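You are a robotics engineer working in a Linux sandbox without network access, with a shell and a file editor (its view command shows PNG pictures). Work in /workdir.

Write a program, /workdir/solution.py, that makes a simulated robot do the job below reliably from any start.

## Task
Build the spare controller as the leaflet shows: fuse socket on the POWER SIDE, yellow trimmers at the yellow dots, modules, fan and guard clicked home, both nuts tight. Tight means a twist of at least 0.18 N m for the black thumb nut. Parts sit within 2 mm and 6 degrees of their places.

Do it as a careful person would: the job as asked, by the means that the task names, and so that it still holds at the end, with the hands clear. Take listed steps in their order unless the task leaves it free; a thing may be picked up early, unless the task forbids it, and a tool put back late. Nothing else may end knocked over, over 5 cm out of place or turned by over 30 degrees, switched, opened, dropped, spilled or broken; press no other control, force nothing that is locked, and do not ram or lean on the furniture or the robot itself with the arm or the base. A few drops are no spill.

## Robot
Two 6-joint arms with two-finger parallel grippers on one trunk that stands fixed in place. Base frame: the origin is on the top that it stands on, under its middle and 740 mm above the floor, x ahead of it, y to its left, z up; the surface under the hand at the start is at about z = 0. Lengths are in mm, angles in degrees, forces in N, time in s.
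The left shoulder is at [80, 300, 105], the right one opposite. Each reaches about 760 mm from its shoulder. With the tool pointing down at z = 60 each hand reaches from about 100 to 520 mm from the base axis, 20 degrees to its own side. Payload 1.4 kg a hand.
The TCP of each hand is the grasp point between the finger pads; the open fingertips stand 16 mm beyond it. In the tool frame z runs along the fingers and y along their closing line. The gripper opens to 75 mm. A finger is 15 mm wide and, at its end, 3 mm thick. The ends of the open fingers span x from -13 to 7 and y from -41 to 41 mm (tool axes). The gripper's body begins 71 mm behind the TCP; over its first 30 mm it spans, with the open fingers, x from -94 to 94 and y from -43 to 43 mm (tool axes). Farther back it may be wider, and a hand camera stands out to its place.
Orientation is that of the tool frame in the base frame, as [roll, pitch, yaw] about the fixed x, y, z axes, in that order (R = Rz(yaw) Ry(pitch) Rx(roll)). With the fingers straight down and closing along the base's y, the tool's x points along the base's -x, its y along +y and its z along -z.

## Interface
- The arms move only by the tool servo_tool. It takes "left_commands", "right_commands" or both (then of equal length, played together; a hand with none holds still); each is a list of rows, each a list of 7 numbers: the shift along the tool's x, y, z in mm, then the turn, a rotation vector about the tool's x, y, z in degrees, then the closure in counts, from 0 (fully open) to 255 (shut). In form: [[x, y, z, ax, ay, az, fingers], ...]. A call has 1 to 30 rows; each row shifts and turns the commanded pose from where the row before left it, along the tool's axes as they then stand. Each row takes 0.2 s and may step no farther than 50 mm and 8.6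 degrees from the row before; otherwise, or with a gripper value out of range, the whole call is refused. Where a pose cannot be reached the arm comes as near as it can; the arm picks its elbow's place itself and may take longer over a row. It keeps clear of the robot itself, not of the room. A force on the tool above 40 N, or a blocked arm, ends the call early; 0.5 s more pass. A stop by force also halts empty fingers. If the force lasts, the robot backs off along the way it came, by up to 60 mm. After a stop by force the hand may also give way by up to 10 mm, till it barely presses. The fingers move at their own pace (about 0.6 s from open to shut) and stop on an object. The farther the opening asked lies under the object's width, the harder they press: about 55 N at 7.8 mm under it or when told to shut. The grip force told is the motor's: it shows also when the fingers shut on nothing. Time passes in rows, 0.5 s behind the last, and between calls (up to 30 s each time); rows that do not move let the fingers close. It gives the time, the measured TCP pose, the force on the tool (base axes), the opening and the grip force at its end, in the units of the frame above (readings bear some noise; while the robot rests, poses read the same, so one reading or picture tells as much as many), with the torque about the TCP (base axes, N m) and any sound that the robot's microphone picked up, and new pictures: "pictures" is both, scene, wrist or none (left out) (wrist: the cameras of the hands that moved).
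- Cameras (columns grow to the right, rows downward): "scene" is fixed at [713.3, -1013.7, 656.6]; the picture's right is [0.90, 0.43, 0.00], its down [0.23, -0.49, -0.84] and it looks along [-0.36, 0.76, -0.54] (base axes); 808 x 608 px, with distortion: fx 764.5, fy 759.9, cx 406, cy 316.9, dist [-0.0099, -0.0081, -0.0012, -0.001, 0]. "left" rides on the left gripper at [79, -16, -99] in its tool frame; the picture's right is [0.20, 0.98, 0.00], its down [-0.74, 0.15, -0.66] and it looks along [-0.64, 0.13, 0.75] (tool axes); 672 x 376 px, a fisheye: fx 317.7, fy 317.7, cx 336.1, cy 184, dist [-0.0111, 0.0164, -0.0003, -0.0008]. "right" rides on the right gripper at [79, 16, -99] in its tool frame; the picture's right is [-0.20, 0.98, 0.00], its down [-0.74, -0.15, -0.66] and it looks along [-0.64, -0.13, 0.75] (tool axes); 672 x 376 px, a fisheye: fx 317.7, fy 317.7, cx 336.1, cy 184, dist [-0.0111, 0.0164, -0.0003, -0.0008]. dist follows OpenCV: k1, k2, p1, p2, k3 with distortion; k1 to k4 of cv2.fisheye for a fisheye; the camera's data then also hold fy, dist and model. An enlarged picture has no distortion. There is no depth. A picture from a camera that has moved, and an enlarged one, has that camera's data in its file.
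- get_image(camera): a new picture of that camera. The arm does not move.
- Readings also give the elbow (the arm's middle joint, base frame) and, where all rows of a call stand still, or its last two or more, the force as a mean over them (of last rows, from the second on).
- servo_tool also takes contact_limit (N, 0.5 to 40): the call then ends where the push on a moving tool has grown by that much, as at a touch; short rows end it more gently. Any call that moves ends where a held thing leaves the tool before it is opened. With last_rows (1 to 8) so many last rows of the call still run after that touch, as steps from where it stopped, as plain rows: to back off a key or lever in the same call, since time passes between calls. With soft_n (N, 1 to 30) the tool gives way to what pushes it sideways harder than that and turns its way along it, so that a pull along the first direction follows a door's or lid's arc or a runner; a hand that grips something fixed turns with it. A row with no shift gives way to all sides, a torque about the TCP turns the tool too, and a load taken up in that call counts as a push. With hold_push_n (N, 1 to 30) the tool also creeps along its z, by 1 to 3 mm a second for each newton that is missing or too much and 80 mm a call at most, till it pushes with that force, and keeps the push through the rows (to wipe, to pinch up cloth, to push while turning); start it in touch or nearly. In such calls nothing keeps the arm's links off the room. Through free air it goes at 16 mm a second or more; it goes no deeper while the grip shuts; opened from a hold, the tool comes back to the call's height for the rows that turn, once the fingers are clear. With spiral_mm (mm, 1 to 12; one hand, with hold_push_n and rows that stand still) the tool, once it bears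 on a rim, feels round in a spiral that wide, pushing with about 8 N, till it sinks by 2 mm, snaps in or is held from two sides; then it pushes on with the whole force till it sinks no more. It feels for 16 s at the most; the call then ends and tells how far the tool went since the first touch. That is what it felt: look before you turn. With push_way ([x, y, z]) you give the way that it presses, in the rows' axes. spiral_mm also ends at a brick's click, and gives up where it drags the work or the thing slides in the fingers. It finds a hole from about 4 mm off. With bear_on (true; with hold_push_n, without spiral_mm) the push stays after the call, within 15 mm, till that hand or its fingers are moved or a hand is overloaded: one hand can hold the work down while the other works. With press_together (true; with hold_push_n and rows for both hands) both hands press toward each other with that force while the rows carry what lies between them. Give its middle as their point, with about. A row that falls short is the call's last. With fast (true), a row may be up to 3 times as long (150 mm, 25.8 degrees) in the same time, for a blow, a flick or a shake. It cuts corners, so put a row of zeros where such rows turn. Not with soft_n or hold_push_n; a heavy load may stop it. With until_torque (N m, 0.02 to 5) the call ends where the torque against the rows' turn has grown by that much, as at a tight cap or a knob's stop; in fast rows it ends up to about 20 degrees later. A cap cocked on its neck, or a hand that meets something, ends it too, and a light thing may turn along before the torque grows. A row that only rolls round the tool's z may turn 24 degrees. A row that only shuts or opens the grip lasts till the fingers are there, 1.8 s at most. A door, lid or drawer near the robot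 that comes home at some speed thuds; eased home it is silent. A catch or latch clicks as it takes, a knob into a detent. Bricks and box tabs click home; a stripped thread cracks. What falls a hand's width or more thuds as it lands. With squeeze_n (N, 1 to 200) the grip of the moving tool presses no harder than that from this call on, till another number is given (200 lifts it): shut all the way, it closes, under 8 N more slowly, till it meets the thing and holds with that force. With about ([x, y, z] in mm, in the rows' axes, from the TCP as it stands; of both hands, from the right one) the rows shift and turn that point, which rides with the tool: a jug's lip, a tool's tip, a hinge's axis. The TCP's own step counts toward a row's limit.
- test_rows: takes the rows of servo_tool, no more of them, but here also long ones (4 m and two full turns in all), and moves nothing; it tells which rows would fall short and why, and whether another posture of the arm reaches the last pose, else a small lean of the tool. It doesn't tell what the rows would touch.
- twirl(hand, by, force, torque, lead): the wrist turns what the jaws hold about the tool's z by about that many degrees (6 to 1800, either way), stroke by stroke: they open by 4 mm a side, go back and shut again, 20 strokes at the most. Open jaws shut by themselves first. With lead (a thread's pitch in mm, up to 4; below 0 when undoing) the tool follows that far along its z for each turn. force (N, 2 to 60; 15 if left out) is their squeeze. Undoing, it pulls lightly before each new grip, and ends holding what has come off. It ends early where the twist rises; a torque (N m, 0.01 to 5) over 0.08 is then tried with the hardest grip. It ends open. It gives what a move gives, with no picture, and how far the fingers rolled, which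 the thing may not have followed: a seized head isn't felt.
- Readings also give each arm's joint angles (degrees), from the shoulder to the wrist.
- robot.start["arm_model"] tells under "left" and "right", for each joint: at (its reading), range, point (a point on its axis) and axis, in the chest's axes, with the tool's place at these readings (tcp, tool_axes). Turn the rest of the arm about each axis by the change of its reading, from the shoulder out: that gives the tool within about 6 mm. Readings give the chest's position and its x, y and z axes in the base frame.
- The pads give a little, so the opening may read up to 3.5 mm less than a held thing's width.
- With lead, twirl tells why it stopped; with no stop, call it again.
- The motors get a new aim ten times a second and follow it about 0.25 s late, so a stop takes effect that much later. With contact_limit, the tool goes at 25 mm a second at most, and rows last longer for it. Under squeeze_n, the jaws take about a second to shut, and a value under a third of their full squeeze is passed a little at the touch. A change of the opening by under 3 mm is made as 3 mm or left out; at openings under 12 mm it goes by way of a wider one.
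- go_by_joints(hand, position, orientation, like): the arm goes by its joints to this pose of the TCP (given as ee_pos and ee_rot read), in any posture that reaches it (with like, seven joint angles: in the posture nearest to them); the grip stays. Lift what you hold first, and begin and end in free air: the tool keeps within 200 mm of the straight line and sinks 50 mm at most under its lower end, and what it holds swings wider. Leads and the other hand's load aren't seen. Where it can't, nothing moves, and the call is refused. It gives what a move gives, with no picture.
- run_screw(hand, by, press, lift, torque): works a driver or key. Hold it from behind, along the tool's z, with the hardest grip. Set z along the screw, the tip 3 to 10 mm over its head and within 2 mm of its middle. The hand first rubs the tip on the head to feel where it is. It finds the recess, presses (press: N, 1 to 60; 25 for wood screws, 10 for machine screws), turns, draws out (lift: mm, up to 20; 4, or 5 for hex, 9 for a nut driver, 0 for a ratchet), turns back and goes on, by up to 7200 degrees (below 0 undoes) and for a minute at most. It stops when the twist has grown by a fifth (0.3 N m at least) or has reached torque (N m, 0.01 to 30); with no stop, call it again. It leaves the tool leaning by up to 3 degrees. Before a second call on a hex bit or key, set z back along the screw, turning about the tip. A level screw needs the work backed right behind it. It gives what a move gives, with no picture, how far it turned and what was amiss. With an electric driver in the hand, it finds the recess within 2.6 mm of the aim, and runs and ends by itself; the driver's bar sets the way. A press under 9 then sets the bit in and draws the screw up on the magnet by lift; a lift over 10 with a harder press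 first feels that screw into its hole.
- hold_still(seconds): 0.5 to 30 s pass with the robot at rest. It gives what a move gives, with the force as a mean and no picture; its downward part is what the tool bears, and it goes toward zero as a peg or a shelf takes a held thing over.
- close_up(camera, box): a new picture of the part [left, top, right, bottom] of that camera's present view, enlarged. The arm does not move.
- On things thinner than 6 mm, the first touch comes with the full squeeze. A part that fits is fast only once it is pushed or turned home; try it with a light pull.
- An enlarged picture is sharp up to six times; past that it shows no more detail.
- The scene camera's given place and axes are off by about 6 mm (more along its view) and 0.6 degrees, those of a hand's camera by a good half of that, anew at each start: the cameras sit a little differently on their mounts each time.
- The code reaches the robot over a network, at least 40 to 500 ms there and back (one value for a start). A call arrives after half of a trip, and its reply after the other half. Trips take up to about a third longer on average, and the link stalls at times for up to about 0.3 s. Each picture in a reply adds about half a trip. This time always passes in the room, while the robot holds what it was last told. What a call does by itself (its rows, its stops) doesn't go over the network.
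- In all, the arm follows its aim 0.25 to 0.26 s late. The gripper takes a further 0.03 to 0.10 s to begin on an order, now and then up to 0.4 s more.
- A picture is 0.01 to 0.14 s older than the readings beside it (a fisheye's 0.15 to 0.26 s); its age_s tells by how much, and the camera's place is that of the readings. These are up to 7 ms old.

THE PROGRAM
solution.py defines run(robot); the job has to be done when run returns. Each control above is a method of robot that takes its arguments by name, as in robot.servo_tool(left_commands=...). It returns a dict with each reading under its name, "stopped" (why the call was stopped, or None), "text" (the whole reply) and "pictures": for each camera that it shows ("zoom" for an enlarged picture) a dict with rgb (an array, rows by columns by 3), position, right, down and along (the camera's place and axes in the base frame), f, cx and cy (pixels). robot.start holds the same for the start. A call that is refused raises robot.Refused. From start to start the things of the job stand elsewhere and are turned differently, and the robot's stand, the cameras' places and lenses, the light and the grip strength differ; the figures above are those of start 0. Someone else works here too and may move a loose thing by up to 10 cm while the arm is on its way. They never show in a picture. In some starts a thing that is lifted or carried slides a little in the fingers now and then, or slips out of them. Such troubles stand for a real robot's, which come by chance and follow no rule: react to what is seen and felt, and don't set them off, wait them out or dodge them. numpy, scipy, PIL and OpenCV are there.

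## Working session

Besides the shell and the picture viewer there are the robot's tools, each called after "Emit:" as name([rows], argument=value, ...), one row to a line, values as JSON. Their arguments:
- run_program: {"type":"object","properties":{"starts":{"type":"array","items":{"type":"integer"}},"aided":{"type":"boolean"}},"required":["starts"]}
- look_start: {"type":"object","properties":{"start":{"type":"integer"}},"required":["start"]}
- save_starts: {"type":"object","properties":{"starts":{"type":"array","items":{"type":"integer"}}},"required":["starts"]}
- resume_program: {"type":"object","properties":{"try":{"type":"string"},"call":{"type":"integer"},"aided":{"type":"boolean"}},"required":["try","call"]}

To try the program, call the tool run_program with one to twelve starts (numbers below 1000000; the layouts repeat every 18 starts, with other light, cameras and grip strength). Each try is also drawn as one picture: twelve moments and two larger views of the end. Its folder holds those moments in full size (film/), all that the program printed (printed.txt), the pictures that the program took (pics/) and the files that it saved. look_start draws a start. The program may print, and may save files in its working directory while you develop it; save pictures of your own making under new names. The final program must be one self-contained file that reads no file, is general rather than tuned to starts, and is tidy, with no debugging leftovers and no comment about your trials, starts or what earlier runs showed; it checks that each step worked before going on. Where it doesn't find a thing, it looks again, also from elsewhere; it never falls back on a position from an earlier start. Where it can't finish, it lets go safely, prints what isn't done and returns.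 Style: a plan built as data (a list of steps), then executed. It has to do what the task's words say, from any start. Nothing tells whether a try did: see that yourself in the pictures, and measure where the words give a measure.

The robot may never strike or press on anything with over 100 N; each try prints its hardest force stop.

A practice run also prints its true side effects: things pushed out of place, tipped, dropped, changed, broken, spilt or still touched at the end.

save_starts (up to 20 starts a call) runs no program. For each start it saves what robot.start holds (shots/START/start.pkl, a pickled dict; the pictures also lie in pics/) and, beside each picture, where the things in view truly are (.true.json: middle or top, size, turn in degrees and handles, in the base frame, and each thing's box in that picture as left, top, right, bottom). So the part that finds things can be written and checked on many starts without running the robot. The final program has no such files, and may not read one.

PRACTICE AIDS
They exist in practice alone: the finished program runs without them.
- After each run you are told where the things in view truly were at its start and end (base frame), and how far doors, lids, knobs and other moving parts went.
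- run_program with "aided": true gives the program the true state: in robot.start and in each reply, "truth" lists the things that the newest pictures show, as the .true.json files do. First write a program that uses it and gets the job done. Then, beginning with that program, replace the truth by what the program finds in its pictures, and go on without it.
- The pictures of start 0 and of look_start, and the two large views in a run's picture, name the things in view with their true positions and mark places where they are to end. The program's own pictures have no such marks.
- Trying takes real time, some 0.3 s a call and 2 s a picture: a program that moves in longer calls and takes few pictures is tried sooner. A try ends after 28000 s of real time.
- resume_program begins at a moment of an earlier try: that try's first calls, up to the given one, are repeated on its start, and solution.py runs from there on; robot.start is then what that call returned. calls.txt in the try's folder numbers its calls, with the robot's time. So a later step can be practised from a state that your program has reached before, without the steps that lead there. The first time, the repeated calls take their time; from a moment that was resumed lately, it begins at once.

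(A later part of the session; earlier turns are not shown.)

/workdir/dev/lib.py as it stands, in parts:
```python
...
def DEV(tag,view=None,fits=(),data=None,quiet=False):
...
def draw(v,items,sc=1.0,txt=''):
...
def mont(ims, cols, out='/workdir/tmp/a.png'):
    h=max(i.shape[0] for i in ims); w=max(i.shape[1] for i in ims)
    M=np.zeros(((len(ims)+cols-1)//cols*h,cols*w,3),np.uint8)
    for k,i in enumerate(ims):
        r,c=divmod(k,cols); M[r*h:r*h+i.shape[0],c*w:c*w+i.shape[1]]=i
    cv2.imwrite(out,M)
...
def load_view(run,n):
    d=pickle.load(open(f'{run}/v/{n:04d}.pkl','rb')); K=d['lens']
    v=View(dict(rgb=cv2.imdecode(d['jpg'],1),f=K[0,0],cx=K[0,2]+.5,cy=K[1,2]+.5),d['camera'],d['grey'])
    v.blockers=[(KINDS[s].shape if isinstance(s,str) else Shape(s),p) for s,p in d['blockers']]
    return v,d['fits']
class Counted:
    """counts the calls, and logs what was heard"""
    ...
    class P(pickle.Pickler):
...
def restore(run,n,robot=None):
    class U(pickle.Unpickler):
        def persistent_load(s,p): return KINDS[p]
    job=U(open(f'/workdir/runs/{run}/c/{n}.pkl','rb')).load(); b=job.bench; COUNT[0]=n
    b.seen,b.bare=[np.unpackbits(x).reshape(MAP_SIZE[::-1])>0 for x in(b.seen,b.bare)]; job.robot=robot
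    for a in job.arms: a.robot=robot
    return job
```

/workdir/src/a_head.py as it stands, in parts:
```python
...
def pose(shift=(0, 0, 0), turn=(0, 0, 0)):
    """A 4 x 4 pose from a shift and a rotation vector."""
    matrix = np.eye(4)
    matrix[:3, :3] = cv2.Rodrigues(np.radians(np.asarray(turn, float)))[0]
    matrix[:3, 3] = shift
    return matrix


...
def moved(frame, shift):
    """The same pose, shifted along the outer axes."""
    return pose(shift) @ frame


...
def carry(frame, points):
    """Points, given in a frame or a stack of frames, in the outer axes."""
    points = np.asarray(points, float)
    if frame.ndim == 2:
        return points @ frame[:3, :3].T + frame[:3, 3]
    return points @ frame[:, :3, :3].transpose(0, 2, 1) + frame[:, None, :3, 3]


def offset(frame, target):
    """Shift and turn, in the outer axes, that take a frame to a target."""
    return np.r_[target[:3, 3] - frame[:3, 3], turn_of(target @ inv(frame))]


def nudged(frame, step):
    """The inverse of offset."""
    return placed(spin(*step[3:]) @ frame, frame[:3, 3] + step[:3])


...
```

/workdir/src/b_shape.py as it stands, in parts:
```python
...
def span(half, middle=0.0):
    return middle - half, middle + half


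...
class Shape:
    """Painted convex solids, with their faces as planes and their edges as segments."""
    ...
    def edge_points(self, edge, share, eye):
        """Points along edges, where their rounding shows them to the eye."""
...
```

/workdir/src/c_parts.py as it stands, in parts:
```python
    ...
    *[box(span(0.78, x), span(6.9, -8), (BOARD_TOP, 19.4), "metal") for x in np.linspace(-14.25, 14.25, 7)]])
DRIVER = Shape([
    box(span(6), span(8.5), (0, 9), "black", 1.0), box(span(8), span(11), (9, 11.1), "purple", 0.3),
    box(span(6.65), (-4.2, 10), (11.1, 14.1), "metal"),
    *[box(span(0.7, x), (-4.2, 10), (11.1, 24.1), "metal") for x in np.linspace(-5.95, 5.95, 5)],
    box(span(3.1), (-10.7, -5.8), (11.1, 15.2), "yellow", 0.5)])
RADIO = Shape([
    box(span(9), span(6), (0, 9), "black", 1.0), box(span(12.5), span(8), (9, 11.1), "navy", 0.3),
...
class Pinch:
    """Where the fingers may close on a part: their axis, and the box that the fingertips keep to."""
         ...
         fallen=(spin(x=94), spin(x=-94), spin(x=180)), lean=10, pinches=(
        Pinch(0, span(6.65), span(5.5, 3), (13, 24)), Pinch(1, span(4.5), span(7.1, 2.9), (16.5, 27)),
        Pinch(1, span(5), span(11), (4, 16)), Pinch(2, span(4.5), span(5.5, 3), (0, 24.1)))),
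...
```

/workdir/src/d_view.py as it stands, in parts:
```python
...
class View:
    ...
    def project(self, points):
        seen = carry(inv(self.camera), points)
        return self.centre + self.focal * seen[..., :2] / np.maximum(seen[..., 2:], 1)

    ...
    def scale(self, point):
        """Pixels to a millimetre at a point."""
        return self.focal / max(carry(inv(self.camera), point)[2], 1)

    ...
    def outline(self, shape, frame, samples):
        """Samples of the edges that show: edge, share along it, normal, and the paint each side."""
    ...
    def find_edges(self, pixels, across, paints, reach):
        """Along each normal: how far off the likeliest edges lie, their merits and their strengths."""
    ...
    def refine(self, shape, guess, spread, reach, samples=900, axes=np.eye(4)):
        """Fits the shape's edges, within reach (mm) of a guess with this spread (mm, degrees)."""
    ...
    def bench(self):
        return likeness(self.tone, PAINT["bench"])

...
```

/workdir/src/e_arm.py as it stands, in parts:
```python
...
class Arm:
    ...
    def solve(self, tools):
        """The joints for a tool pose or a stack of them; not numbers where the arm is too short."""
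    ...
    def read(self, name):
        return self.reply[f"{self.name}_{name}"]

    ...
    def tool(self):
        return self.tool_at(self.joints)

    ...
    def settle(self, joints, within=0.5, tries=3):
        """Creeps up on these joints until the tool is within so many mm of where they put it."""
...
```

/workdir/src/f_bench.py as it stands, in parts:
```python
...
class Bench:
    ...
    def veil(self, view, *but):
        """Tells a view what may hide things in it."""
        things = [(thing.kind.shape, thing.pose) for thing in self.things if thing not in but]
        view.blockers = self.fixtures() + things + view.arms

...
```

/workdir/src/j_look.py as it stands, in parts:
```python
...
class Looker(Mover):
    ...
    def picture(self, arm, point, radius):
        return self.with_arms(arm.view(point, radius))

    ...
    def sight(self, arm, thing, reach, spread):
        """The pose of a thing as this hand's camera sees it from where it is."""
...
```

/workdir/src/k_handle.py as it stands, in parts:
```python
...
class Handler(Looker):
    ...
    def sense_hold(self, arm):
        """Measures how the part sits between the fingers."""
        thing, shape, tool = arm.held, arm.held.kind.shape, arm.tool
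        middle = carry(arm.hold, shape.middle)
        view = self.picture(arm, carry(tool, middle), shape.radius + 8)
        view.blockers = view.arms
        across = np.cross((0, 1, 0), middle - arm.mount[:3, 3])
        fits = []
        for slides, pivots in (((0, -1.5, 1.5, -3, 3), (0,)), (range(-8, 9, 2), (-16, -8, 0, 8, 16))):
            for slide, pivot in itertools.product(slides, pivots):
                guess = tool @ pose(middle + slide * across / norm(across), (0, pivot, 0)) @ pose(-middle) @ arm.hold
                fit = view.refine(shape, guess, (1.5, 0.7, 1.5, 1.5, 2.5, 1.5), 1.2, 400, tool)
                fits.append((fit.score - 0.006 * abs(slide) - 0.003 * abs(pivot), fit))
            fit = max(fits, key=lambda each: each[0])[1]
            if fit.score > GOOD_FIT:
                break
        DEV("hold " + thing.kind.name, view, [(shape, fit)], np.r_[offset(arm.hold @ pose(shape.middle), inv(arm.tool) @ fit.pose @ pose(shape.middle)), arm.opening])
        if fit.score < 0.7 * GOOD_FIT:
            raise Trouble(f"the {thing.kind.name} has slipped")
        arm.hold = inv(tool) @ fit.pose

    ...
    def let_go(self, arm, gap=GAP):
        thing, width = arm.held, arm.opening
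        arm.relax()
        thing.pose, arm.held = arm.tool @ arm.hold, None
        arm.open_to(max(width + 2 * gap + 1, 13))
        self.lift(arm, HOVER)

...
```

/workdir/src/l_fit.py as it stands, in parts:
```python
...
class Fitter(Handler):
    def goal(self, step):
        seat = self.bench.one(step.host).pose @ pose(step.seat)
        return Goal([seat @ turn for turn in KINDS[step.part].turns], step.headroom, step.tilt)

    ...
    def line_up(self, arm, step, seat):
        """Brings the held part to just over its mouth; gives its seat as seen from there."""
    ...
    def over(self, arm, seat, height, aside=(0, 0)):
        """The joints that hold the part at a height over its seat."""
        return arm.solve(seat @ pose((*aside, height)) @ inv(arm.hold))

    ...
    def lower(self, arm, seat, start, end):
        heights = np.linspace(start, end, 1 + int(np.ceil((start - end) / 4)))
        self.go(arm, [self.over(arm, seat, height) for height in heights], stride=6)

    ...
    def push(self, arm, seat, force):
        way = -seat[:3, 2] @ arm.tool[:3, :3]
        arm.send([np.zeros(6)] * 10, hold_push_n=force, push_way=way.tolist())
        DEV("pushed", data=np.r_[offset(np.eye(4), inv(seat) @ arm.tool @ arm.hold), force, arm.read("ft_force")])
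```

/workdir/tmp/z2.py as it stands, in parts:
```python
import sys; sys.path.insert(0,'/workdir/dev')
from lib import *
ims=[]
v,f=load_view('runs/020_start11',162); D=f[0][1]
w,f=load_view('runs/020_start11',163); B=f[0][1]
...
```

View /workdir/tmp/a.png

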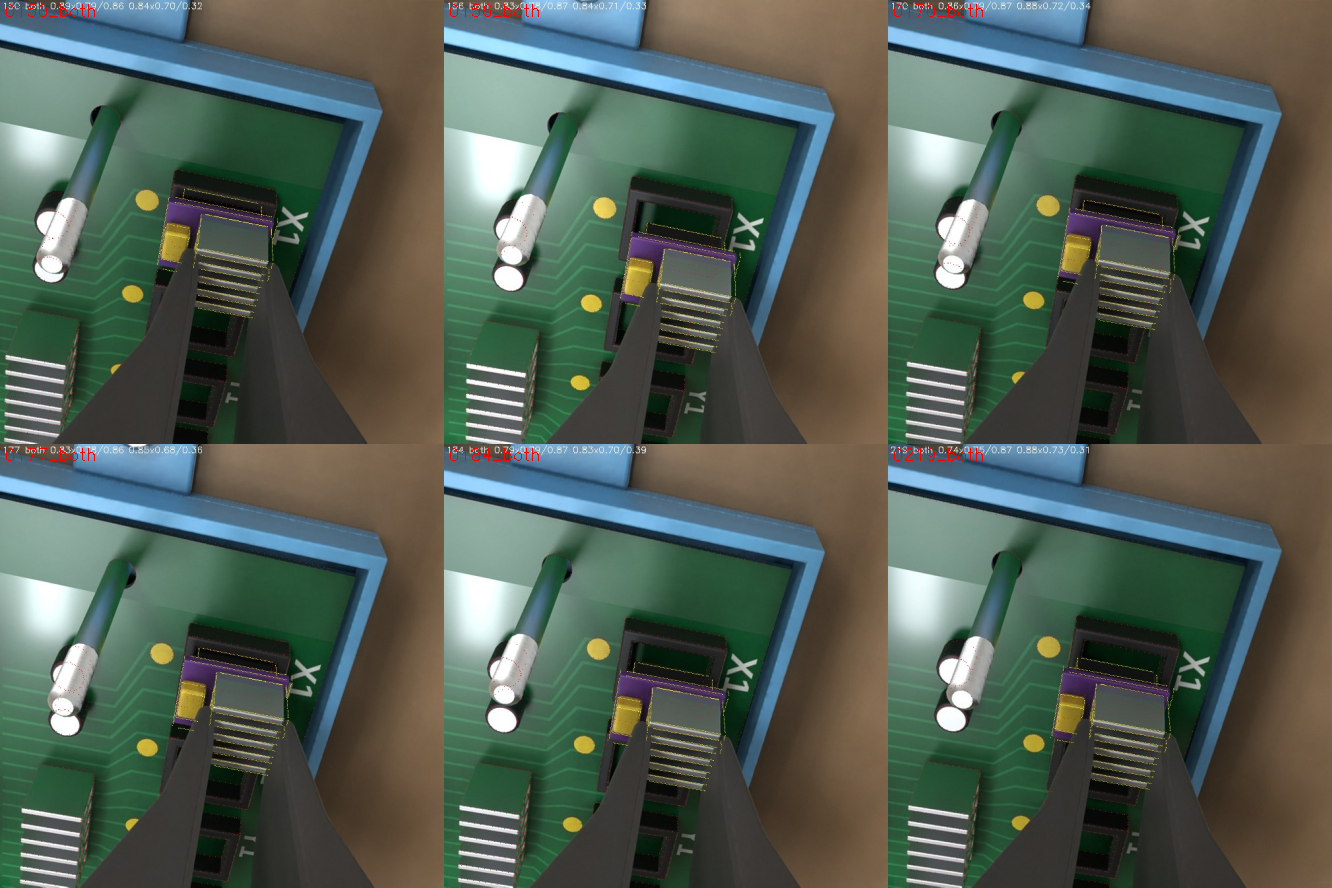

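```bash
cd /workdir; cat dev/ba.py; ls dev tmp | tr '\n' ' '
```

```text
"""joint fit of model dimensions over views"""
from models import *
def corr(v,S,T,reach,n=1500):
    edge,share,across,paints,shown=v.outline(S,T,n)
    eye=carry(inv(T),v.eye)
    px=v.project(carry(T,S.edge_points(edge,share,eye)))
    gap,w=v.find_edges(px,across,paints,reach)
    return edge,share,across,px+gap[:,None]*across,w
def resid(v,S,T,c):
    edge,share,across,found,w=c
    return ((v.project(carry(T,S.edge_points(edge,share,carry(inv(T),v.eye))))-found)*across).sum(1)
def bundle(f0,p,free,views,Ts,reaches=(12,8,6,4,3,3),prior=1.0,verbose=True,args=None,anchor=None):
    def f(p):
        if args is None: return [f0(p)]*len(views)
        c={a:f0(p,a) for a in set(args)}; return [c[a] for a in args]
    p=dict(p); Ts=list(Ts); p0=dict(p)
    for reach in reaches:
        S=f(p); C=[corr(v,s,T,reach) for v,T,s in zip(views,Ts,S)]
        for it in range(3):
            S0=f(p); Ss0=[f({**p,k:p[k]+.02}) for k in free]; n=len(free); N=n+6*len(views)
            H=np.zeros((N,N)); g=np.zeros(N); piv=pose(S0[0].middle); tot=[]
            for i,(v,T,c) in enumerate(zip(views,Ts,C)):
                S=S0[i]; Ss=[s[i] for s in Ss0]; r=resid(v,S,T,c)
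                J=np.array([(resid(v,s,T,c)-r)/.02 for s in Ss]+[(resid(v,S,nudged(T@piv,e*.02)@inv(piv),c)-r)/.02 for e in np.eye(6)]).T
                tol=.3*reach; w=c[4]/(1+(r/tol)**2)**2*100/len(r)/tol**2
                idx=np.r_[np.arange(n),n+6*i+np.arange(6)]
                H[np.ix_(idx,idx)]+=J.T*w@J; g[idx]-=J.T@(w*r); tot.append(np.average(abs(r)<1.2,weights=c[4]))
            H+=np.diag(np.r_[np.full(n,1/prior**2),np.full(N-n,1e-2)]); g[:n]+=np.array([p0[k]-p[k] for k in free])/prior**2
            if anchor is not None:
                for i,T in enumerate(Ts):
                    k=n+6*i+np.arange(6); H[k,k]+=1/anchor**2; g[k]+=offset(T@piv,piv)/anchor**2
            d=np.linalg.solve(H,g)
            for k,x in zip(free,d): p[k]=float(p[k]+x)
            Ts=[nudged(T@piv,d[n+6*i:n+6*i+6])@inv(piv) for i,T in enumerate(Ts)]
    sd=np.sqrt(np.diag(inv(H)))[:n]
    if verbose: print(' '.join(f'{k}={p[k]:.2f}±{s:.2f}' for k,s in zip(free,sd))); print(np.array(tot))
    return p,Ts
_L={}
def load(run,st,i):
    if run not in _L: _L[run]=(pickle.load(open(f'/workdir/runs/{run}/log.pkl','rb')),whites(st))
    L,W=_L[run]; l=L[i]
    return View(l['pic'],camera_pose(l['pic']),W[l['cam']],blockers(l)),l
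def multi(v,S,T,n=12,seed=0,jit=(3,3,3,4,4,4),reach=None):
    rng=np.random.default_rng(seed); piv=pose(S.middle); best=None
    for k in range(n):
        g=nudged(T@piv,rng.normal(size=6)*jit*(k>0))@inv(piv)
        f=v.refine(S,g,(10,10,8,4,4,10),reach or S.radius*(.12 if k%2 else .05))
        if best is None or f.score>best.score: best=f
    return best

def unfish(pic,f=520,size=672):
    u,w=np.meshgrid((np.arange(size)+.5-size/2)/f,(np.arange(size)+.5-size/2+40)/f); r=np.hypot(u,w)+1e-9; t=np.arctan(r); d=pic['dist']
    td=t*(1+d[0]*t**2+d[1]*t**4+d[2]*t**6+d[3]*t**8)
    im=cv2.remap(pic['rgb'],np.float32(pic['cx']-.5+pic['f']*td*u/r),np.float32(pic['cy']-.5+pic['f']*td*w/r),cv2.INTER_CUBIC)
    return dict(rgb=im,f=f,cx=size/2,cy=size/2-40)
dev: __pycache__ ba.py fit1.py kin.py lib.py models.py rec.py sv.py xlib.py  tmp: a.png b.png b1.py b2.py b3.py b4.py ba_base.pkl ba_board.pkl ba_driver.pkl ba_fan.pkl ba_fuse.pkl ba_guard.pkl ba_hood.pkl ba_nut.pkl ba_term.pkl bench100.pkl bench101.pkl bench103.pkl bench104.pkl bench105.pkl bench106.pkl bench107.pkl bench108.pkl bench109.pkl bench110.pkl bench111.pkl bench112.pkl bench113.pkl bench115.pkl bench116.pkl bench117.pkl c1.py c2.py c3.py cmp.py d_view_old.py e1.py f1.py f2.py fit1.pkl k1.py k2.py k3.py kin0.py lv.py m0.png m1.png m2.png map100.png map101.png map103.png map104.png map105.png map106.png map107.png map108.png map109.png map110.png map111.png map112.png map113.png map115.png map116.png map117.png mm.py mont.py o1 o1.txt o2 o2.txt p1.py plotL.py r2.py r3.py rect.py ref.pkl t1.py t10.py t11.py t2.py t3.py t4.pkl t4.py t5.py t6.py t7.pkl t7.py t8.py t9.py v1.py z1.py z2.py z3.py 
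```

```bash
cd /workdir; cat > dev/ba2.py <<'E'
"""fit of model dimensions over saved views; 'known' views keep their depth"""
from lib import *
def corr(v,S,T,reach,n=1500):
    edge,share,across,paints,shown=v.outline(S,T,n)
    px=v.project(carry(T,S.edge_points(edge,share,carry(inv(T),v.eye))))
    gaps,merits,st=v.find_edges(px,across,paints,reach)
    k=(merits/(1+(gaps/(.6*reach))**2)).argmax(1); r=np.arange(len(k))
    return edge,share,across,px+gaps[r,k][:,None]*across,st[r,k]*np.where(paints[:,0]!=paints[:,1],1,.5)
def resid(v,S,T,c):
    edge,share,across,found,w=c
    return ((v.project(carry(T,S.edge_points(edge,share,carry(inv(T),v.eye))))-found)*across).sum(1)
def bundle(f,p,free,views,Ts,known,reaches=(.9,.6,.4,.3,.3),prior=.7):
    p=dict(p); Ts=list(Ts); T0=list(Ts); p0=dict(p)
    for reach in reaches:
        S=f(p); R=[max(3,reach*v.scale(T[:3,3])) for v,T in zip(views,Ts)]; C=[corr(v,S,T,r) for v,T,r in zip(views,Ts,R)]
        for it in range(3):
            S=f(p); Ss=[f({**p,k:p[k]+.02}) for k in free]; n=len(free); N=n+6*len(views)
            H=np.zeros((N,N)); g=np.zeros(N); piv=pose(f(p0).middle); tot=[]
            for i,(v,T,c) in enumerate(zip(views,Ts,C)):
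                r=resid(v,S,T,c)
                J=np.array([(resid(v,s,T,c)-r)/.02 for s in Ss]+[(resid(v,S,nudged(T@piv,e*.02)@inv(piv),c)-r)/.02 for e in np.eye(6)]).T
                tol=.35*R[i]; w=c[4]/(1+(r/tol)**2)**2*100/len(r)/tol**2
                idx=np.r_[np.arange(n),n+6*i+np.arange(6)]
                H[np.ix_(idx,idx)]+=J.T*w@J; g[idx]-=J.T@(w*r); tot.append(np.average(abs(r)<tol,weights=c[4]))
                ray=(T@piv)[:3,3]-v.eye; ray/=norm(ray); P=np.eye(6)*.05
                if known[i]: P[:3,:3]+=np.outer(ray,ray)/known[i]**2; P[3:,3:]+=np.eye(3)/.5**2
                k=n+6*i+np.arange(6); H[np.ix_(k,k)]+=P; g[k]+=P@offset(T@piv,T0[i]@piv)
            H[:n,:n]+=np.eye(n)/prior**2; g[:n]+=np.array([p0[k]-p[k] for k in free])/prior**2
            d=np.linalg.solve(H,g)
            for k,x in zip(free,d): p[k]=float(p[k]+x)
            Ts=[nudged(T@piv,d[n+6*i:n+6*i+6])@inv(piv) for i,T in enumerate(Ts)]
    sd=np.sqrt(np.diag(inv(H)))[:n]
    print(' '.join(f'{k}={p[k]:.2f}({p[k]-p0[k]:+.2f}±{s:.2f})' for k,s in zip(free,sd))); print(np.array(tot))
    return p,Ts
def along(v,S,T,dz):
    ray=carry(T,S.middle)-v.eye; return moved(T,ray*dz/ray[2])
E
cat > tmp/z4.py <<'E'
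import sys; sys.path.insert(0,'/workdir/dev')
from ba2 import *
def f(p):
    g=lambda *k:[p[x] for x in k]
    return Shape([box(span(p['px']),span(p['py']),(0,p['z0']),"black",p['pr']),box(span(p['bx']),span(p['by']),g('z0','z1'),"purple",0.3),
    box(span(p['sx']),g('y0','y1'),(p['z1'],14.1),"metal"),
    *[box(span(p['f'],x),g('y0','y1'),g('z1','top'),"metal",p['fr']) for x in np.linspace(-p['sx']+p['f'],p['sx']-p['f'],5)],
    box(span(p['tx']),g('t0','t1'),g('z1','tz'),"yellow",0.5)])
p=dict(px=6,py=8.5,pr=1.,z0=9,z1=11.1,bx=8,by=11,sx=6.65,y0=-4.2,y1=10,f=.7,fr=.2,top=24.1,tx=3.1,t0=-10.7,t1=-5.8,tz=15.2)
V,T,K=[],[],[]
v,fs=load_view('runs/020_start11',162); w,fb=load_view('runs/020_start11',163); V.append(v); T.append(fb[0][1]@pose((-52.2,26.9,3))); K.append(.3)
for n in(156,184,205,212):
    v,fs=load_view('runs/021_start11',n); h=(inv(fs[1][1])@fs[0][1])[2,3]-1.6; V.append(v); T.append(along(v,DRIVER,fs[0][1],6.6-h)); K.append(.4)
for run,n in(('019',105),('020',105),('020',128),('020',137),('020',139),('020',114)):
    v,fs=load_view(f'runs/{run}_start11',n); V.append(v); T.append(along(v,DRIVER,fs[0][1],-2)); K.append(0)
q,Ts=bundle(f,p,list(p),V,T,K)
S=f(q); ims=[]
for i in(0,1,6,7,9,10):
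    v=V[i]; c=v.project(carry(Ts[i],S.middle)); sc=7/v.scale(Ts[i][:3,3])*2; im=draw(v,[(S,Ts[i],(0,255,255))],sc); c=(c*sc).astype(int)
    ims.append(im[max(c[1]-230,0):c[1]+230,max(c[0]-220,0):c[0]+220])
mont(ims,3)
for v,a,b in zip(V,T,Ts): g=v.refine(S,b,(3,2),1); print(offset(a,b),round(g.score,2),offset(b@pose(S.middle),g.pose@pose(S.middle)))
E
python3 tmp/z4.py
```

```text
px=6.10(+0.10±0.20) py=8.49(-0.01±0.13) pr=0.50(-0.50±0.51) z0=9.06(+0.06±0.30) z1=11.29(+0.19±0.30) bx=7.96(-0.04±0.04) by=11.05(+0.05±0.04) sx=6.86(+0.21±0.03) y0=-4.06(+0.14±0.05) y1=10.10(+0.10±0.05) f=0.73(+0.03±0.02) fr=0.03(-0.17±0.07) top=24.97(+0.87±0.29) tx=3.50(+0.40±0.04) t0=-10.59(+0.11±0.05) t1=-5.38(+0.42±0.05) tz=15.37(+0.17±0.30)
[0.68 0.9  0.87 0.9  0.87 0.91 0.93 0.91 0.92 0.93 0.85]
[-0.25  0.29 -0.18 -0.14 -0.31  0.16] 0.8 [ 0.13 -0.24 -0.49 -1.73 -0.63  0.27]
[-0.43  0.16 -0.25  0.16 -0.   -0.03] 0.76 [-0.02 -0.1  -0.18  0.1  -0.01 -0.04]
[-0.37  0.34 -0.2   0.5  -0.26 -0.3 ] 0.76 [ 0.01 -0.12 -0.26  0.25 -0.17 -0.02]
[-0.44  0.33 -0.03  0.23 -0.18 -0.21] 0.75 [-0.02  0.15  0.28 -0.1  -0.24  0.1 ]
[-0.49  0.27 -0.05  0.13 -0.1  -0.15] 0.74 [-0.02  0.17  0.33 -0.14 -0.18  0.07]
[ 0.05 -4.11  1.46 -1.43 -0.01  0.14] 0.66 [ 0.01 -0.12  0.05 -0.05 -0.05 -0.12]
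[-0.53  1.23 -0.32  0.09  0.19  0.25] 0.65 [ 0.01 -0.01  0.   -0.   -0.   -0.06]
[ 1.42  0.25 -2.98  0.74 -0.4  -0.25] 0.75 [-0.02 -0.01  0.06  0.04 -0.06  0.02]
[ 1.73  0.32 -2.76  0.89 -0.23  0.49] 0.74 [ 0.01  0.   -0.02  0.01  0.05 -0.02]
[-0.12 -0.87 -2.12  0.34  0.14 -0.1 ] 0.88 [-0.    0.02  0.04 -0.03 -0.03  0.01]
[-0.24  6.58  0.88  3.5   0.52  0.68] 0.47 [-0.01  0.63 -0.04  0.2   0.11 -0.09]
```

View /workdir/tmp/a.png

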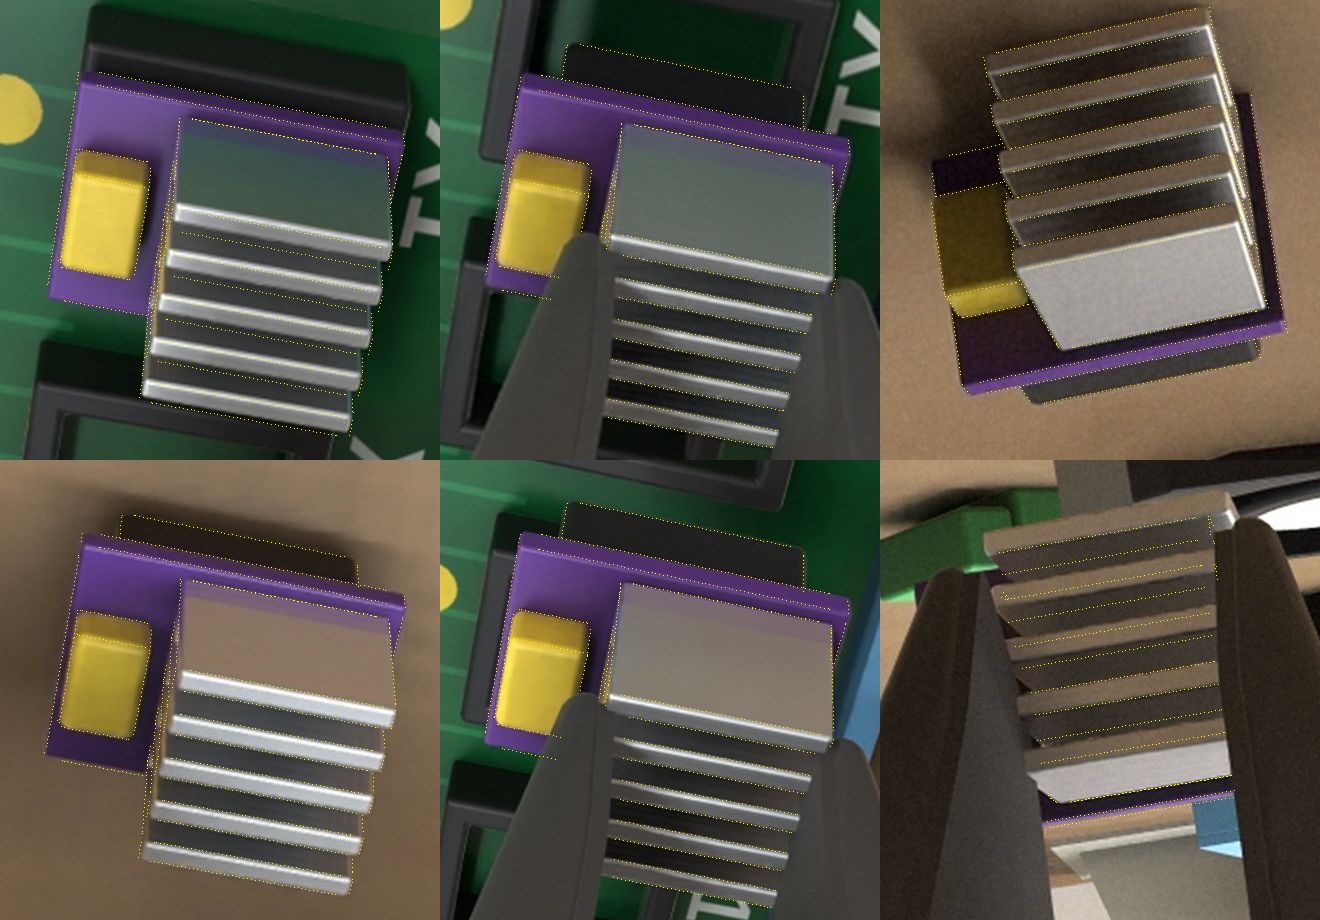

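```bash
cd /workdir; python3 - <<'E'
s=open('tmp/z4.py').read()
s=s.replace("q,Ts=bundle(f,p,list(p),V,T,K)","""p.update(sx=6.86,y0=-4.06,y1=10.1,f=.73,fr=.05,top=24.3,tx=3.5,t0=-10.6,t1=-5.4,z1=11.1,pr=.7)
rng=np.random.default_rng(0); S=f(p)
for i in range(5,11):
    piv=pose(S.middle); fits=[V[i].refine(S,nudged(T[i]@piv,rng.normal(size=6)*(1.5,1.5,1.5,1,1,1))@inv(piv),(2,2),1,400) for k in range(25)]
    fits.sort(key=lambda g:-g.edges); print(i,[(round(g.edges,2),round(g.paints,2),offset(T[i]@piv,g.pose@piv)[:3].round(1).tolist()) for g in fits[:9:2]]); T[i]=fits[0].pose
q,Ts=bundle(f,p,[k for k in p if k not in('top','z0','pr','fr')],V,T,K)""")
open('tmp/z4.py','w').write(s)
E
python3 tmp/z4.py
```

```text
5 [(np.float64(0.98), np.float64(0.68), [0.1, -4.3, 1.8]), (np.float64(0.98), np.float64(0.67), [0.1, -4.1, 1.7]), (np.float64(0.78), np.float64(0.65), [0.4, 2.0, -0.5]), (np.float64(0.76), np.float64(0.65), [0.4, 1.8, -0.4]), (np.float64(0.74), np.float64(0.66), [-0.5, 1.0, -0.1])]
6 [(np.float64(1.0), np.float64(0.65), [-0.4, 0.2, -0.0]), (np.float64(0.99), np.float64(0.65), [-0.4, 0.1, 0.0]), (np.float64(0.99), np.float64(0.66), [-0.4, 0.6, -0.2]), (np.float64(0.97), np.float64(0.66), [-0.5, 1.0, -0.3]), (np.float64(0.84), np.float64(0.65), [-0.5, 1.9, -0.6])]
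7 [(np.float64(1.0), np.float64(0.75), [0.8, -0.1, -1.6]), (np.float64(0.99), np.float64(0.75), [0.7, -0.1, -1.5]), (np.float64(0.99), np.float64(0.75), [0.8, -0.1, -1.6]), (np.float64(0.86), np.float64(0.74), [0.4, -0.1, -0.8]), (np.float64(0.71), np.float64(0.64), [-0.5, -0.2, -1.0])]
8 [(np.float64(1.0), np.float64(0.74), [1.0, -0.0, -1.5]), (np.float64(0.99), np.float64(0.73), [0.9, -0.0, -1.4]), (np.float64(0.99), np.float64(0.73), [0.8, -0.0, -1.2]), (np.float64(0.99), np.float64(0.73), [0.8, -0.0, -1.2]), (np.float64(0.98), np.float64(0.73), [0.8, -0.0, -1.2])]
9 [(np.float64(0.99), np.float64(0.88), [-0.2, -0.4, -1.0]), (np.float64(0.99), np.float64(0.89), [-0.2, -0.4, -1.0]), (np.float64(0.99), np.float64(0.89), [-0.2, -0.3, -0.9]), (np.float64(0.96), np.float64(0.88), [-0.2, -0.0, -0.4]), (np.float64(0.78), np.float64(0.75), [-2.0, 0.2, -0.0])]
10 [(np.float64(0.76), np.float64(0.54), [0.8, 2.7, 1.4]), (np.float64(0.72), np.float64(0.71), [0.6, 2.8, 0.4]), (np.float64(0.69), np.float64(0.64), [-1.1, 1.3, 0.5]), (np.float64(0.69), np.float64(0.7), [-0.3, 0.2, 0.5]), (np.float64(0.68), np.float64(0.69), [-0.4, 1.3, 0.5])]
px=6.32(+0.32±0.06) py=8.52(+0.02±0.06) z1=10.94(-0.16±0.06) bx=8.21(+0.21±0.03) by=11.08(+0.08±0.03) sx=6.97(+0.11±0.02) y0=-4.09(-0.03±0.04) y1=10.12(+0.02±0.04) f=0.75(+0.02±0.01) tx=3.60(+0.10±0.03) t0=-10.63(-0.03±0.04) t1=-5.40(+0.00±0.05) tz=14.71(-0.49±0.09)
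[0.74 0.89 0.85 0.89 0.88 0.87 0.87 0.89 0.87 0.91 0.66]
[-0.22  0.13 -0.09  0.24 -0.27  0.1 ] 0.77 [ 0.14 -0.56 -1.26 -1.55 -0.23  0.18]
[-0.41  0.05 -0.05  0.61 -0.02 -0.02] 0.75 [-0.07 -0.04 -0.13  0.37  0.3  -0.13]
[-0.35  0.21  0.03  0.82 -0.23 -0.29] 0.74 [ 0.01 -0.12 -0.33  0.69 -0.07 -0.01]
[-0.43  0.25  0.21  0.71 -0.16 -0.18] 0.72 [-0.01  0.17  0.24  0.22 -0.1   0.06]
[-0.46  0.19  0.2   0.6  -0.11 -0.12] 0.71 [-0.02  0.18  0.28  0.12 -0.13  0.11]
[ 0.09  0.13 -0.38 -0.62 -0.16 -0.23] 0.64 [ 0.   -0.02  0.01 -0.02 -0.02 -0.07]
[-0.03  1.27 -0.74 -0.55 -0.    0.15] 0.64 [ 0.   -0.01  0.01 -0.01 -0.03 -0.08]
[ 1.21  0.13 -2.   -0.66 -0.33 -0.29] 0.72 [-0.04 -0.01  0.07  0.02 -0.06  0.03]
[ 1.01  0.12 -1.13 -0.32 -0.45 -0.24] 0.73 [-0.01 -0.    0.01  0.07  0.03 -0.01]
[ 0.04 -0.85 -0.93 -0.44  0.26 -0.09] 0.86 [-0.01  0.05  0.08 -0.05 -0.06  0.03]
[ 0.14  2.52 -0.28  0.02 -0.08 -0.5 ] 0.41 [-0.02  0.12 -0.01 -0.   -0.02  0.02]
```

View /workdir/tmp/a.png

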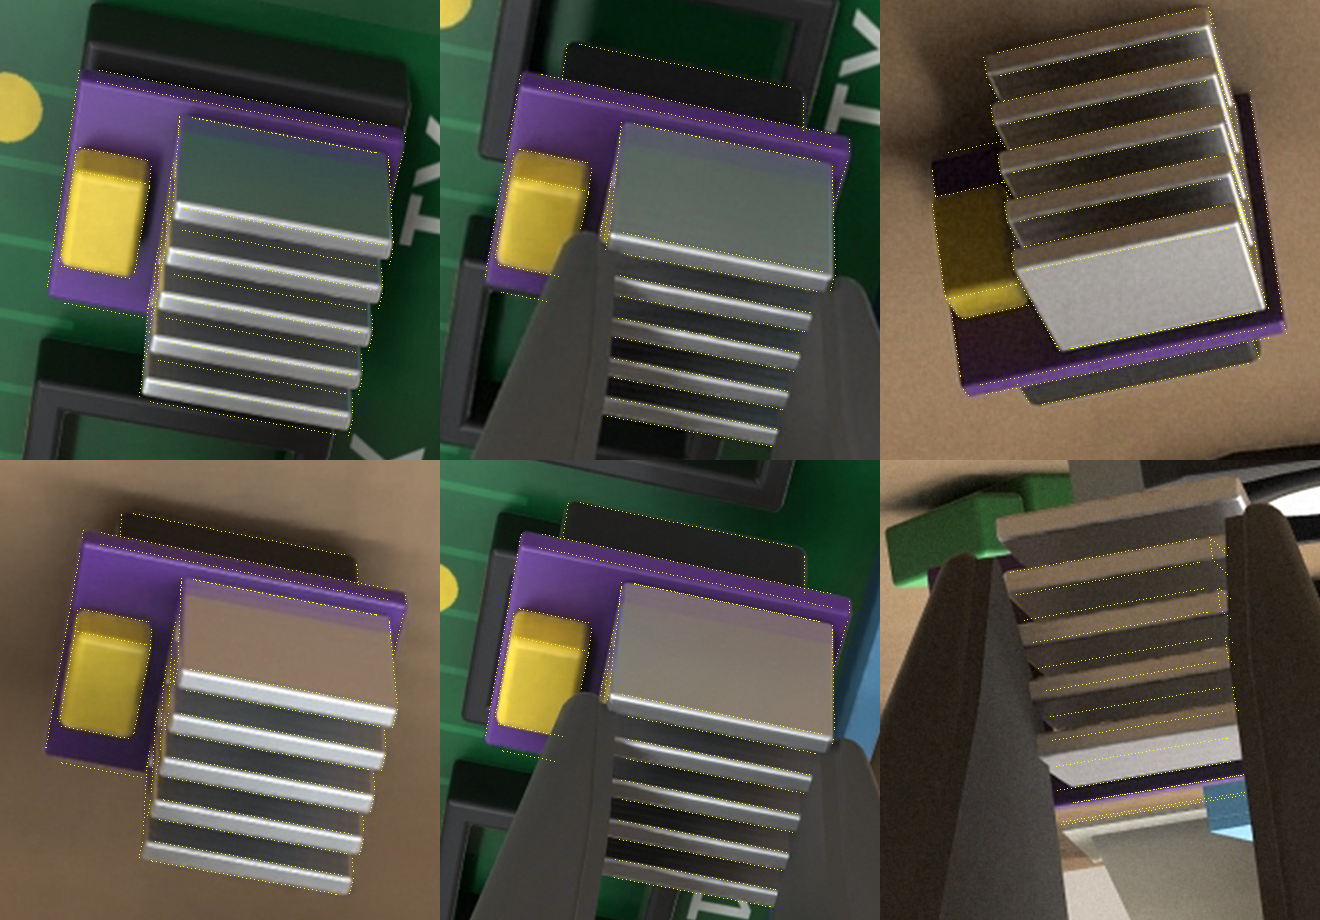

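```bash
cd /workdir; python3 - <<'E'
p='src/c_parts.py'; s=open(p).read()
old=s[s.index('DRIVER = Shape(['):s.index('RADIO = Shape([')]
s=s.replace(old,'''DRIVER = Shape([
    box(span(6.1), span(8.5), (0, 9), "black", 0.6), box(span(8.1), span(11.05), (9, 11), "purple", 0.2),
    box(span(6.95), span(7.08, 3), (11, 14), "metal"),
    *[box(span(0.75, x), span(7.08, 3), (11, 24.1), "metal") for x in np.linspace(-6.2, 6.2, 5)],
    box(span(3.55), span(2.6, -8), (11, 14.9), "yellow", 0.5)])
''')
s=s.replace("Pinch(0, span(6.65), span(5.5, 3), (13, 24)), Pinch(1, span(4.5), span(7.1, 2.9), (16.5, 27))","Pinch(0, span(7), span(5.5, 3), (13, 24)), Pinch(1, span(4.5), span(7.1, 3), (16.5, 27))")
open(p,'w').write(s)
E
cat > tmp/z5.py <<'E'
import sys; sys.path.insert(0,'/workdir/dev')
from lib import *
rng=np.random.default_rng(0); S=DRIVER; piv=pose(S.middle)
for run,n in(('019',105),('020',105),('020',128),('020',137),('020',139),('020',162),('021',156),('021',205),('019',114),('020',114)):
    v,fs=load_view(f'runs/{run}_start11',n); T=fs[0][1]; ray=carry(T,S.middle)-v.eye; ray/=norm(ray); t0=time.time()
    out=[]
    for reach in (1.2,2.5):
        fits=[v.refine(S,nudged(T@piv,np.r_[ray*rng.normal(2,2.5),0,0,0]+rng.normal(size=6)*(1,1,1,1,1,1))@inv(piv),(3,2),reach,400) for k in range(16)]
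        if not out: best=max(fits,key=lambda g:g.score)
        d=np.array([offset(best.pose@piv,g.pose@piv)[:3] for g in fits]); al=d@ray; ac=norm(d-al[:,None]*ray,axis=1)
        out.append(f'ok {np.mean((abs(al)<1)&(ac<.4)):.2f} alias {np.mean(ac>.8):.2f}')
    print(run,n,f'{best.edges:.2f}x{best.paints:.2f} along {offset(T@piv,best.pose@piv)[:3]@ray:.1f}',out,f'{(time.time()-t0)/32:.2f}s')
E
python3 tmp/z5.py
```

```text
019 105 0.98x0.67 along 0.7 ['ok 0.75 alias 0.19', 'ok 1.00 alias 0.00'] 0.07s
020 105 0.98x0.65 along 6.8 ['ok 0.31 alias 0.06', 'ok 0.19 alias 0.00'] 0.07s
020 128 0.96x0.76 along 5.2 ['ok 0.62 alias 0.31', 'ok 0.88 alias 0.06'] 0.07s
020 137 1.00x0.74 along 4.8 ['ok 0.38 alias 0.56', 'ok 1.00 alias 0.00'] 0.05s
020 139 1.00x0.89 along 3.5 ['ok 0.56 alias 0.38', 'ok 1.00 alias 0.00'] 0.05s
020 162 0.97x0.81 along 5.4 ['ok 0.62 alias 0.38', 'ok 0.94 alias 0.06'] 0.09s
021 156 1.00x0.78 along 5.6 ['ok 0.62 alias 0.38', 'ok 1.00 alias 0.00'] 0.04s
021 205 0.98x0.78 along 5.9 ['ok 0.38 alias 0.44', 'ok 0.94 alias 0.06'] 0.04s
019 114 0.90x0.66 along 1.5 ['ok 0.31 alias 0.62', 'ok 0.44 alias 0.50'] 0.04s
020 114 0.88x0.68 along 4.0 ['ok 0.50 alias 0.31', 'ok 0.50 alias 0.12'] 0.04s
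```

```bash
cd /workdir; python3 - <<'E'
p='src/k_handle.py'; s=open(p).read()
s=s.replace("((0, -1.5, 1.5, -3, 3), (0,)), (range(-8, 9, 2), (-16, -8, 0, 8, 16))","((0, -1, 1, -2.5, 2.5), (0,)), (range(-9, 10, 3), (-16, -8, 0, 8, 16))")
s=s.replace("fit = view.refine(shape, guess, (1.5, 0.7, 1.5, 1.5, 2.5, 1.5), 1.2, 400, tool)","fit = view.refine(shape, guess, (2, 0.7, 2, 1.5, 2.5, 1.5), 2.2, 400, tool)")
open(p,'w').write(s)
E
cat > solution.py <<'E'
import sys; sys.path.insert(0,'/workdir/dev')
from lib import *
def rel(arm,seat): return offset(np.eye(4),inv(seat)@arm.tool@arm.hold)
def both_seen(job,arm,seat,inner):
    board=job.bench.one('board'); t=arm.held; sh=t.kind.shape
    view=job.picture(arm,seat[:3,3]+10*UP,45); job.bench.veil(view,board)
    fb=view.refine(BOARD,seat@inv(inner),(1,1,.7,.2,.2,.4),2); seat=fb.pose@inner
    view.blockers=view.arms; guess=arm.tool@arm.hold
    fp=view.refine(sh,guess,(1,1,.05,1,1,1),1.2)
    DEV('both',view,[(sh,fp),(BOARD,fb)],np.r_[offset(np.eye(4),inv(seat)@fp.pose),offset(arm.hold,inv(arm.tool)@fp.pose)[:3]])
    return seat
def run(robot):
    job=restore('020_start11',137,Counted(robot)); arm=job.arms[0]; arm.command=None; step=PLAN[1]; t=arm.held
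    job.sense_hold(arm)
    seat=job.line_up(arm,step,job.goal(step).poses[0]); inner=pose(step.seat)
    for off in [(0,0),(1,0),(-1,0),(0,1),(0,-1),(1.7,0),(-1.7,0),(0,1.7),(0,-1.7),(2.5,0),(0,2.5),(0,0)]:
        job.go(arm,[job.over(arm,seat,13,off)],stride=3); job.go(arm,[job.over(arm,seat,9,off)],stride=3); arm.settle(job.over(arm,seat,8.5,off),.6)
        a=rel(arm,seat); seat=both_seen(job,arm,seat,inner); b=rel(arm,seat)
        job.lower(arm,seat@pose((*off,0)),6,0); DEV(f'POKE {off}',data=np.r_[a[:3],b[:3],rel(arm,seat)[:3],arm.read('ft_force')])
    for f in (5,10,15,20,25,30):
        job.push(arm,seat,f)
        if 'click' in arm.reply['text']: break
    job.let_go(arm)
    t.pose=job.sight(arm,t,4,(2,1)); DEV('driver',data=offset(np.eye(4),inv(job.sight(arm,job.bench.one('board'),4,(2,1)))@t.pose))
E
```

```text
(no output)
```

Emit:
resume_program(try="020_start11", call=137)

```text
start 11: the program ran to its end; ended at 386 s after 99 calls; force stops 0; side effects: none; picture: runs/022_start11/film.png
truly, at the start (base frame, mm): circuit board middle [138.0, 111.0, 10.0], turned 88.0 degrees; blue hood middle [385.0, 349.0, 23.0], turned -83.0 degrees; motor driver middle [463.0, -218.0, 8.0], turned -82.0 degrees; motor driver middle [234.0, -72.0, 8.0], turned 163.0 degrees; motor driver middle [149.0, -6.0, 8.0], turned -174.0 degrees; motor driver middle [460.0, -285.0, 8.0], turned 175.0 degrees; motor driver middle [103.0, -56.0, 8.0], turned -154.0 degrees; red fuse middle [361.0, -64.0, 4.0], turned 137.0 degrees; terminal block middle [475.0, -39.0, 7.0], turned -132.0 degrees; radio module middle [155.0, -110.0, 8.0], turned 161.0 degrees; black fan middle [436.0, -109.0, 10.0], turned 170.0 degrees; white fan guard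 middle [382.0, -337.0, 5.0], turned 111.0 degrees; black thumb nut middle [418.0, 102.0, 8.0], turned -90.0 degrees; black thumb nut middle [451.0, 23.0, 8.0], turned 155.0 degrees; t-shaped letter middle [345.0, -455.0, 9.0], turned 175.0 degrees; l-shaped letter middle [260.0, -455.0, 9.0], turned 80.0 degrees
truly, at the end (base frame, mm): circuit board middle [295.0, 51.0, 20.0], turned -90.0 degrees; blue hood middle [385.0, 349.0, 23.0], turned -83.0 degrees; motor driver middle [321.0, 103.0, 24.0], turned -90.0 degrees; motor driver middle [234.0, -72.0, 8.0], turned 163.0 degrees; motor driver middle [149.0, -6.0, 8.0], turned -174.0 degrees; motor driver middle [460.0, -285.0, 8.0], turned 175.0 degrees; motor driver middle [103.0, -56.0, 8.0], turned -154.0 degrees; red fuse middle [361.0, -64.0, 4.0], turned 137.0 degrees; terminal block middle [475.0, -39.0, 7.0], turned -132.0 degrees; radio module middle [155.0, -110.0, 8.0], turned 161.0 degrees; black fan middle [436.0, -109.0, 10.0], turned 170.0 degrees; white fan guard middle [382.0, -337.0, 5.0], turned 111.0 degrees; black thumb nut middle [451.0, 23.0, 8.0], turned 155.0 degrees; leaflet middle [614.0, 50.0, 133.0], turned -90.0 degrees
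```

```bash
cd /workdir; cut -c1-260 runs/022_start11/log.txt | grep -v both
```

```text
138 hold driver 0.98x0.75/0.83 [-2.6   0.26  3.98 -0.91  1.1  -0.53 12.6 ]
140 lag  [ 0.31  0.85  0.56 -0.51  0.06  0.39]
142 hold driver 1.00x0.85/0.84 [ 0.86 -0.24  0.37  0.27 -0.04  0.03 12.6 ]
143 sight board 0.87x0.74/0.67 [-0.88  0.16  0.35  0.19 -0.17  0.19]
143 line up  [-0.3 -1.3 33.1 -0.5  0.1 -0.1]
145 hold driver 1.00x0.77/0.84 [ 0.06  0.3  -0.35  0.06 -0.03  0.05 12.6 ]
146 sight board 0.87x0.75/0.64 [-0.85  0.05  0.18  0.19 -0.18  0.22]
146 line up  [ 1.02 -0.8  12.19 -0.09  0.15 -0.13]
153 POKE (0, 0)  [ 0.53  0.24  8.54 -0.01  0.65  8.31  0.52 -0.04  0.49  0.6   0.6   4.5 ]
159 POKE (1, 0)  [ 1.17 -0.4   8.24  1.36  0.14  8.51  0.14 -1.17  0.72 -2.7   2.3  -0.7 ]
165 POKE (-1, 0)  [-0.68  0.07  8.07  0.57  0.48  8.32 -0.65  0.84  0.67 -1.4   0.5   3.9 ]
172 POKE (0, 1)  [ 1.88  2.27 11.12  1.67  0.71  9.94 -1.37 -1.02 -0.21 -1.2   1.9   1.9 ]
178 POKE (0, -1)  [ 0.24 -0.86  8.66  0.75 -0.98  9.09  0.63 -0.24  1.85  1.1   0.4   0.2 ]
184 POKE (1.7, 0)  [ 1.47 -0.33  8.16  1.09  1.17  8.85  1.1   0.59  0.99  1.1   0.1   4.9 ]
191 POKE (-1.7, 0)  [-2.15  0.07  7.36 -1.51  0.5   7.45 -0.34  0.12  0.81 -0.1   0.7   3.  ]
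198 POKE (0, 1.7)  [-0.21  1.83  7.52  0.16  1.29  7.55  1.94  2.06  6.59  0.3  -0.4   5.7 ]
205 POKE (0, -1.7)  [-1.14 -2.7   7.63 -1.28 -1.63  7.57  0.81 -0.12  0.75  1.6  -1.4   4.1 ]
212 POKE (2.5, 0)  [ 2.41  0.79  8.32  2.38  0.32  8.48  3.83  1.37  6.44  0.   -0.3   4.9 ]
218 POKE (0, 2.5)  [ 0.44  2.8   8.34  0.34  2.51  8.01  0.74  2.93  6.18  1.5  -2.3   7.  ]
225 POKE (0, 0)  [-0.48 -0.58  7.03 -0.78  0.26  7.14 -0.06  0.52  0.52  1.4  -1.4   4.5 ]
226 pushed  [-0.06  0.62  0.42  0.17 -0.18  0.08  5.    0.8  -0.1   4.9 ]
227 pushed  [ 0.25  0.58 -0.06  0.57 -0.38  0.08 10.    1.2  -0.5   9.7 ]
228 pushed  [-0.51  1.31 -0.77  1.07 -0.57  0.19 15.   -0.4  -1.9  15.  ]
229    >  servo_tool heard: snap
229 pushed  [-0.5  1.5 -2.6  1.6 -0.8  0.2 20.  -1.2 -1.2 20.3]
230 pushed  [-0.6  1.8 -3.1  1.8 -0.8  0.2 25.  -1.8 -1.  24. ]
231 pushed  [-2.1  0.5 -5.8  2.  -0.5  0.2 30.  -2.4 -1.5 29.6]
235 sight driver 0.99x0.79/0.94 [-0.61 -0.43  1.46 -0.3   1.55  0.57]
236 sight board 0.90x0.74/0.70 [-1.19  1.25  0.47  0.05 -0.37  0.54]
236 driver  [-52.   27.1   1.7   1.1  -1.    0.6]
```

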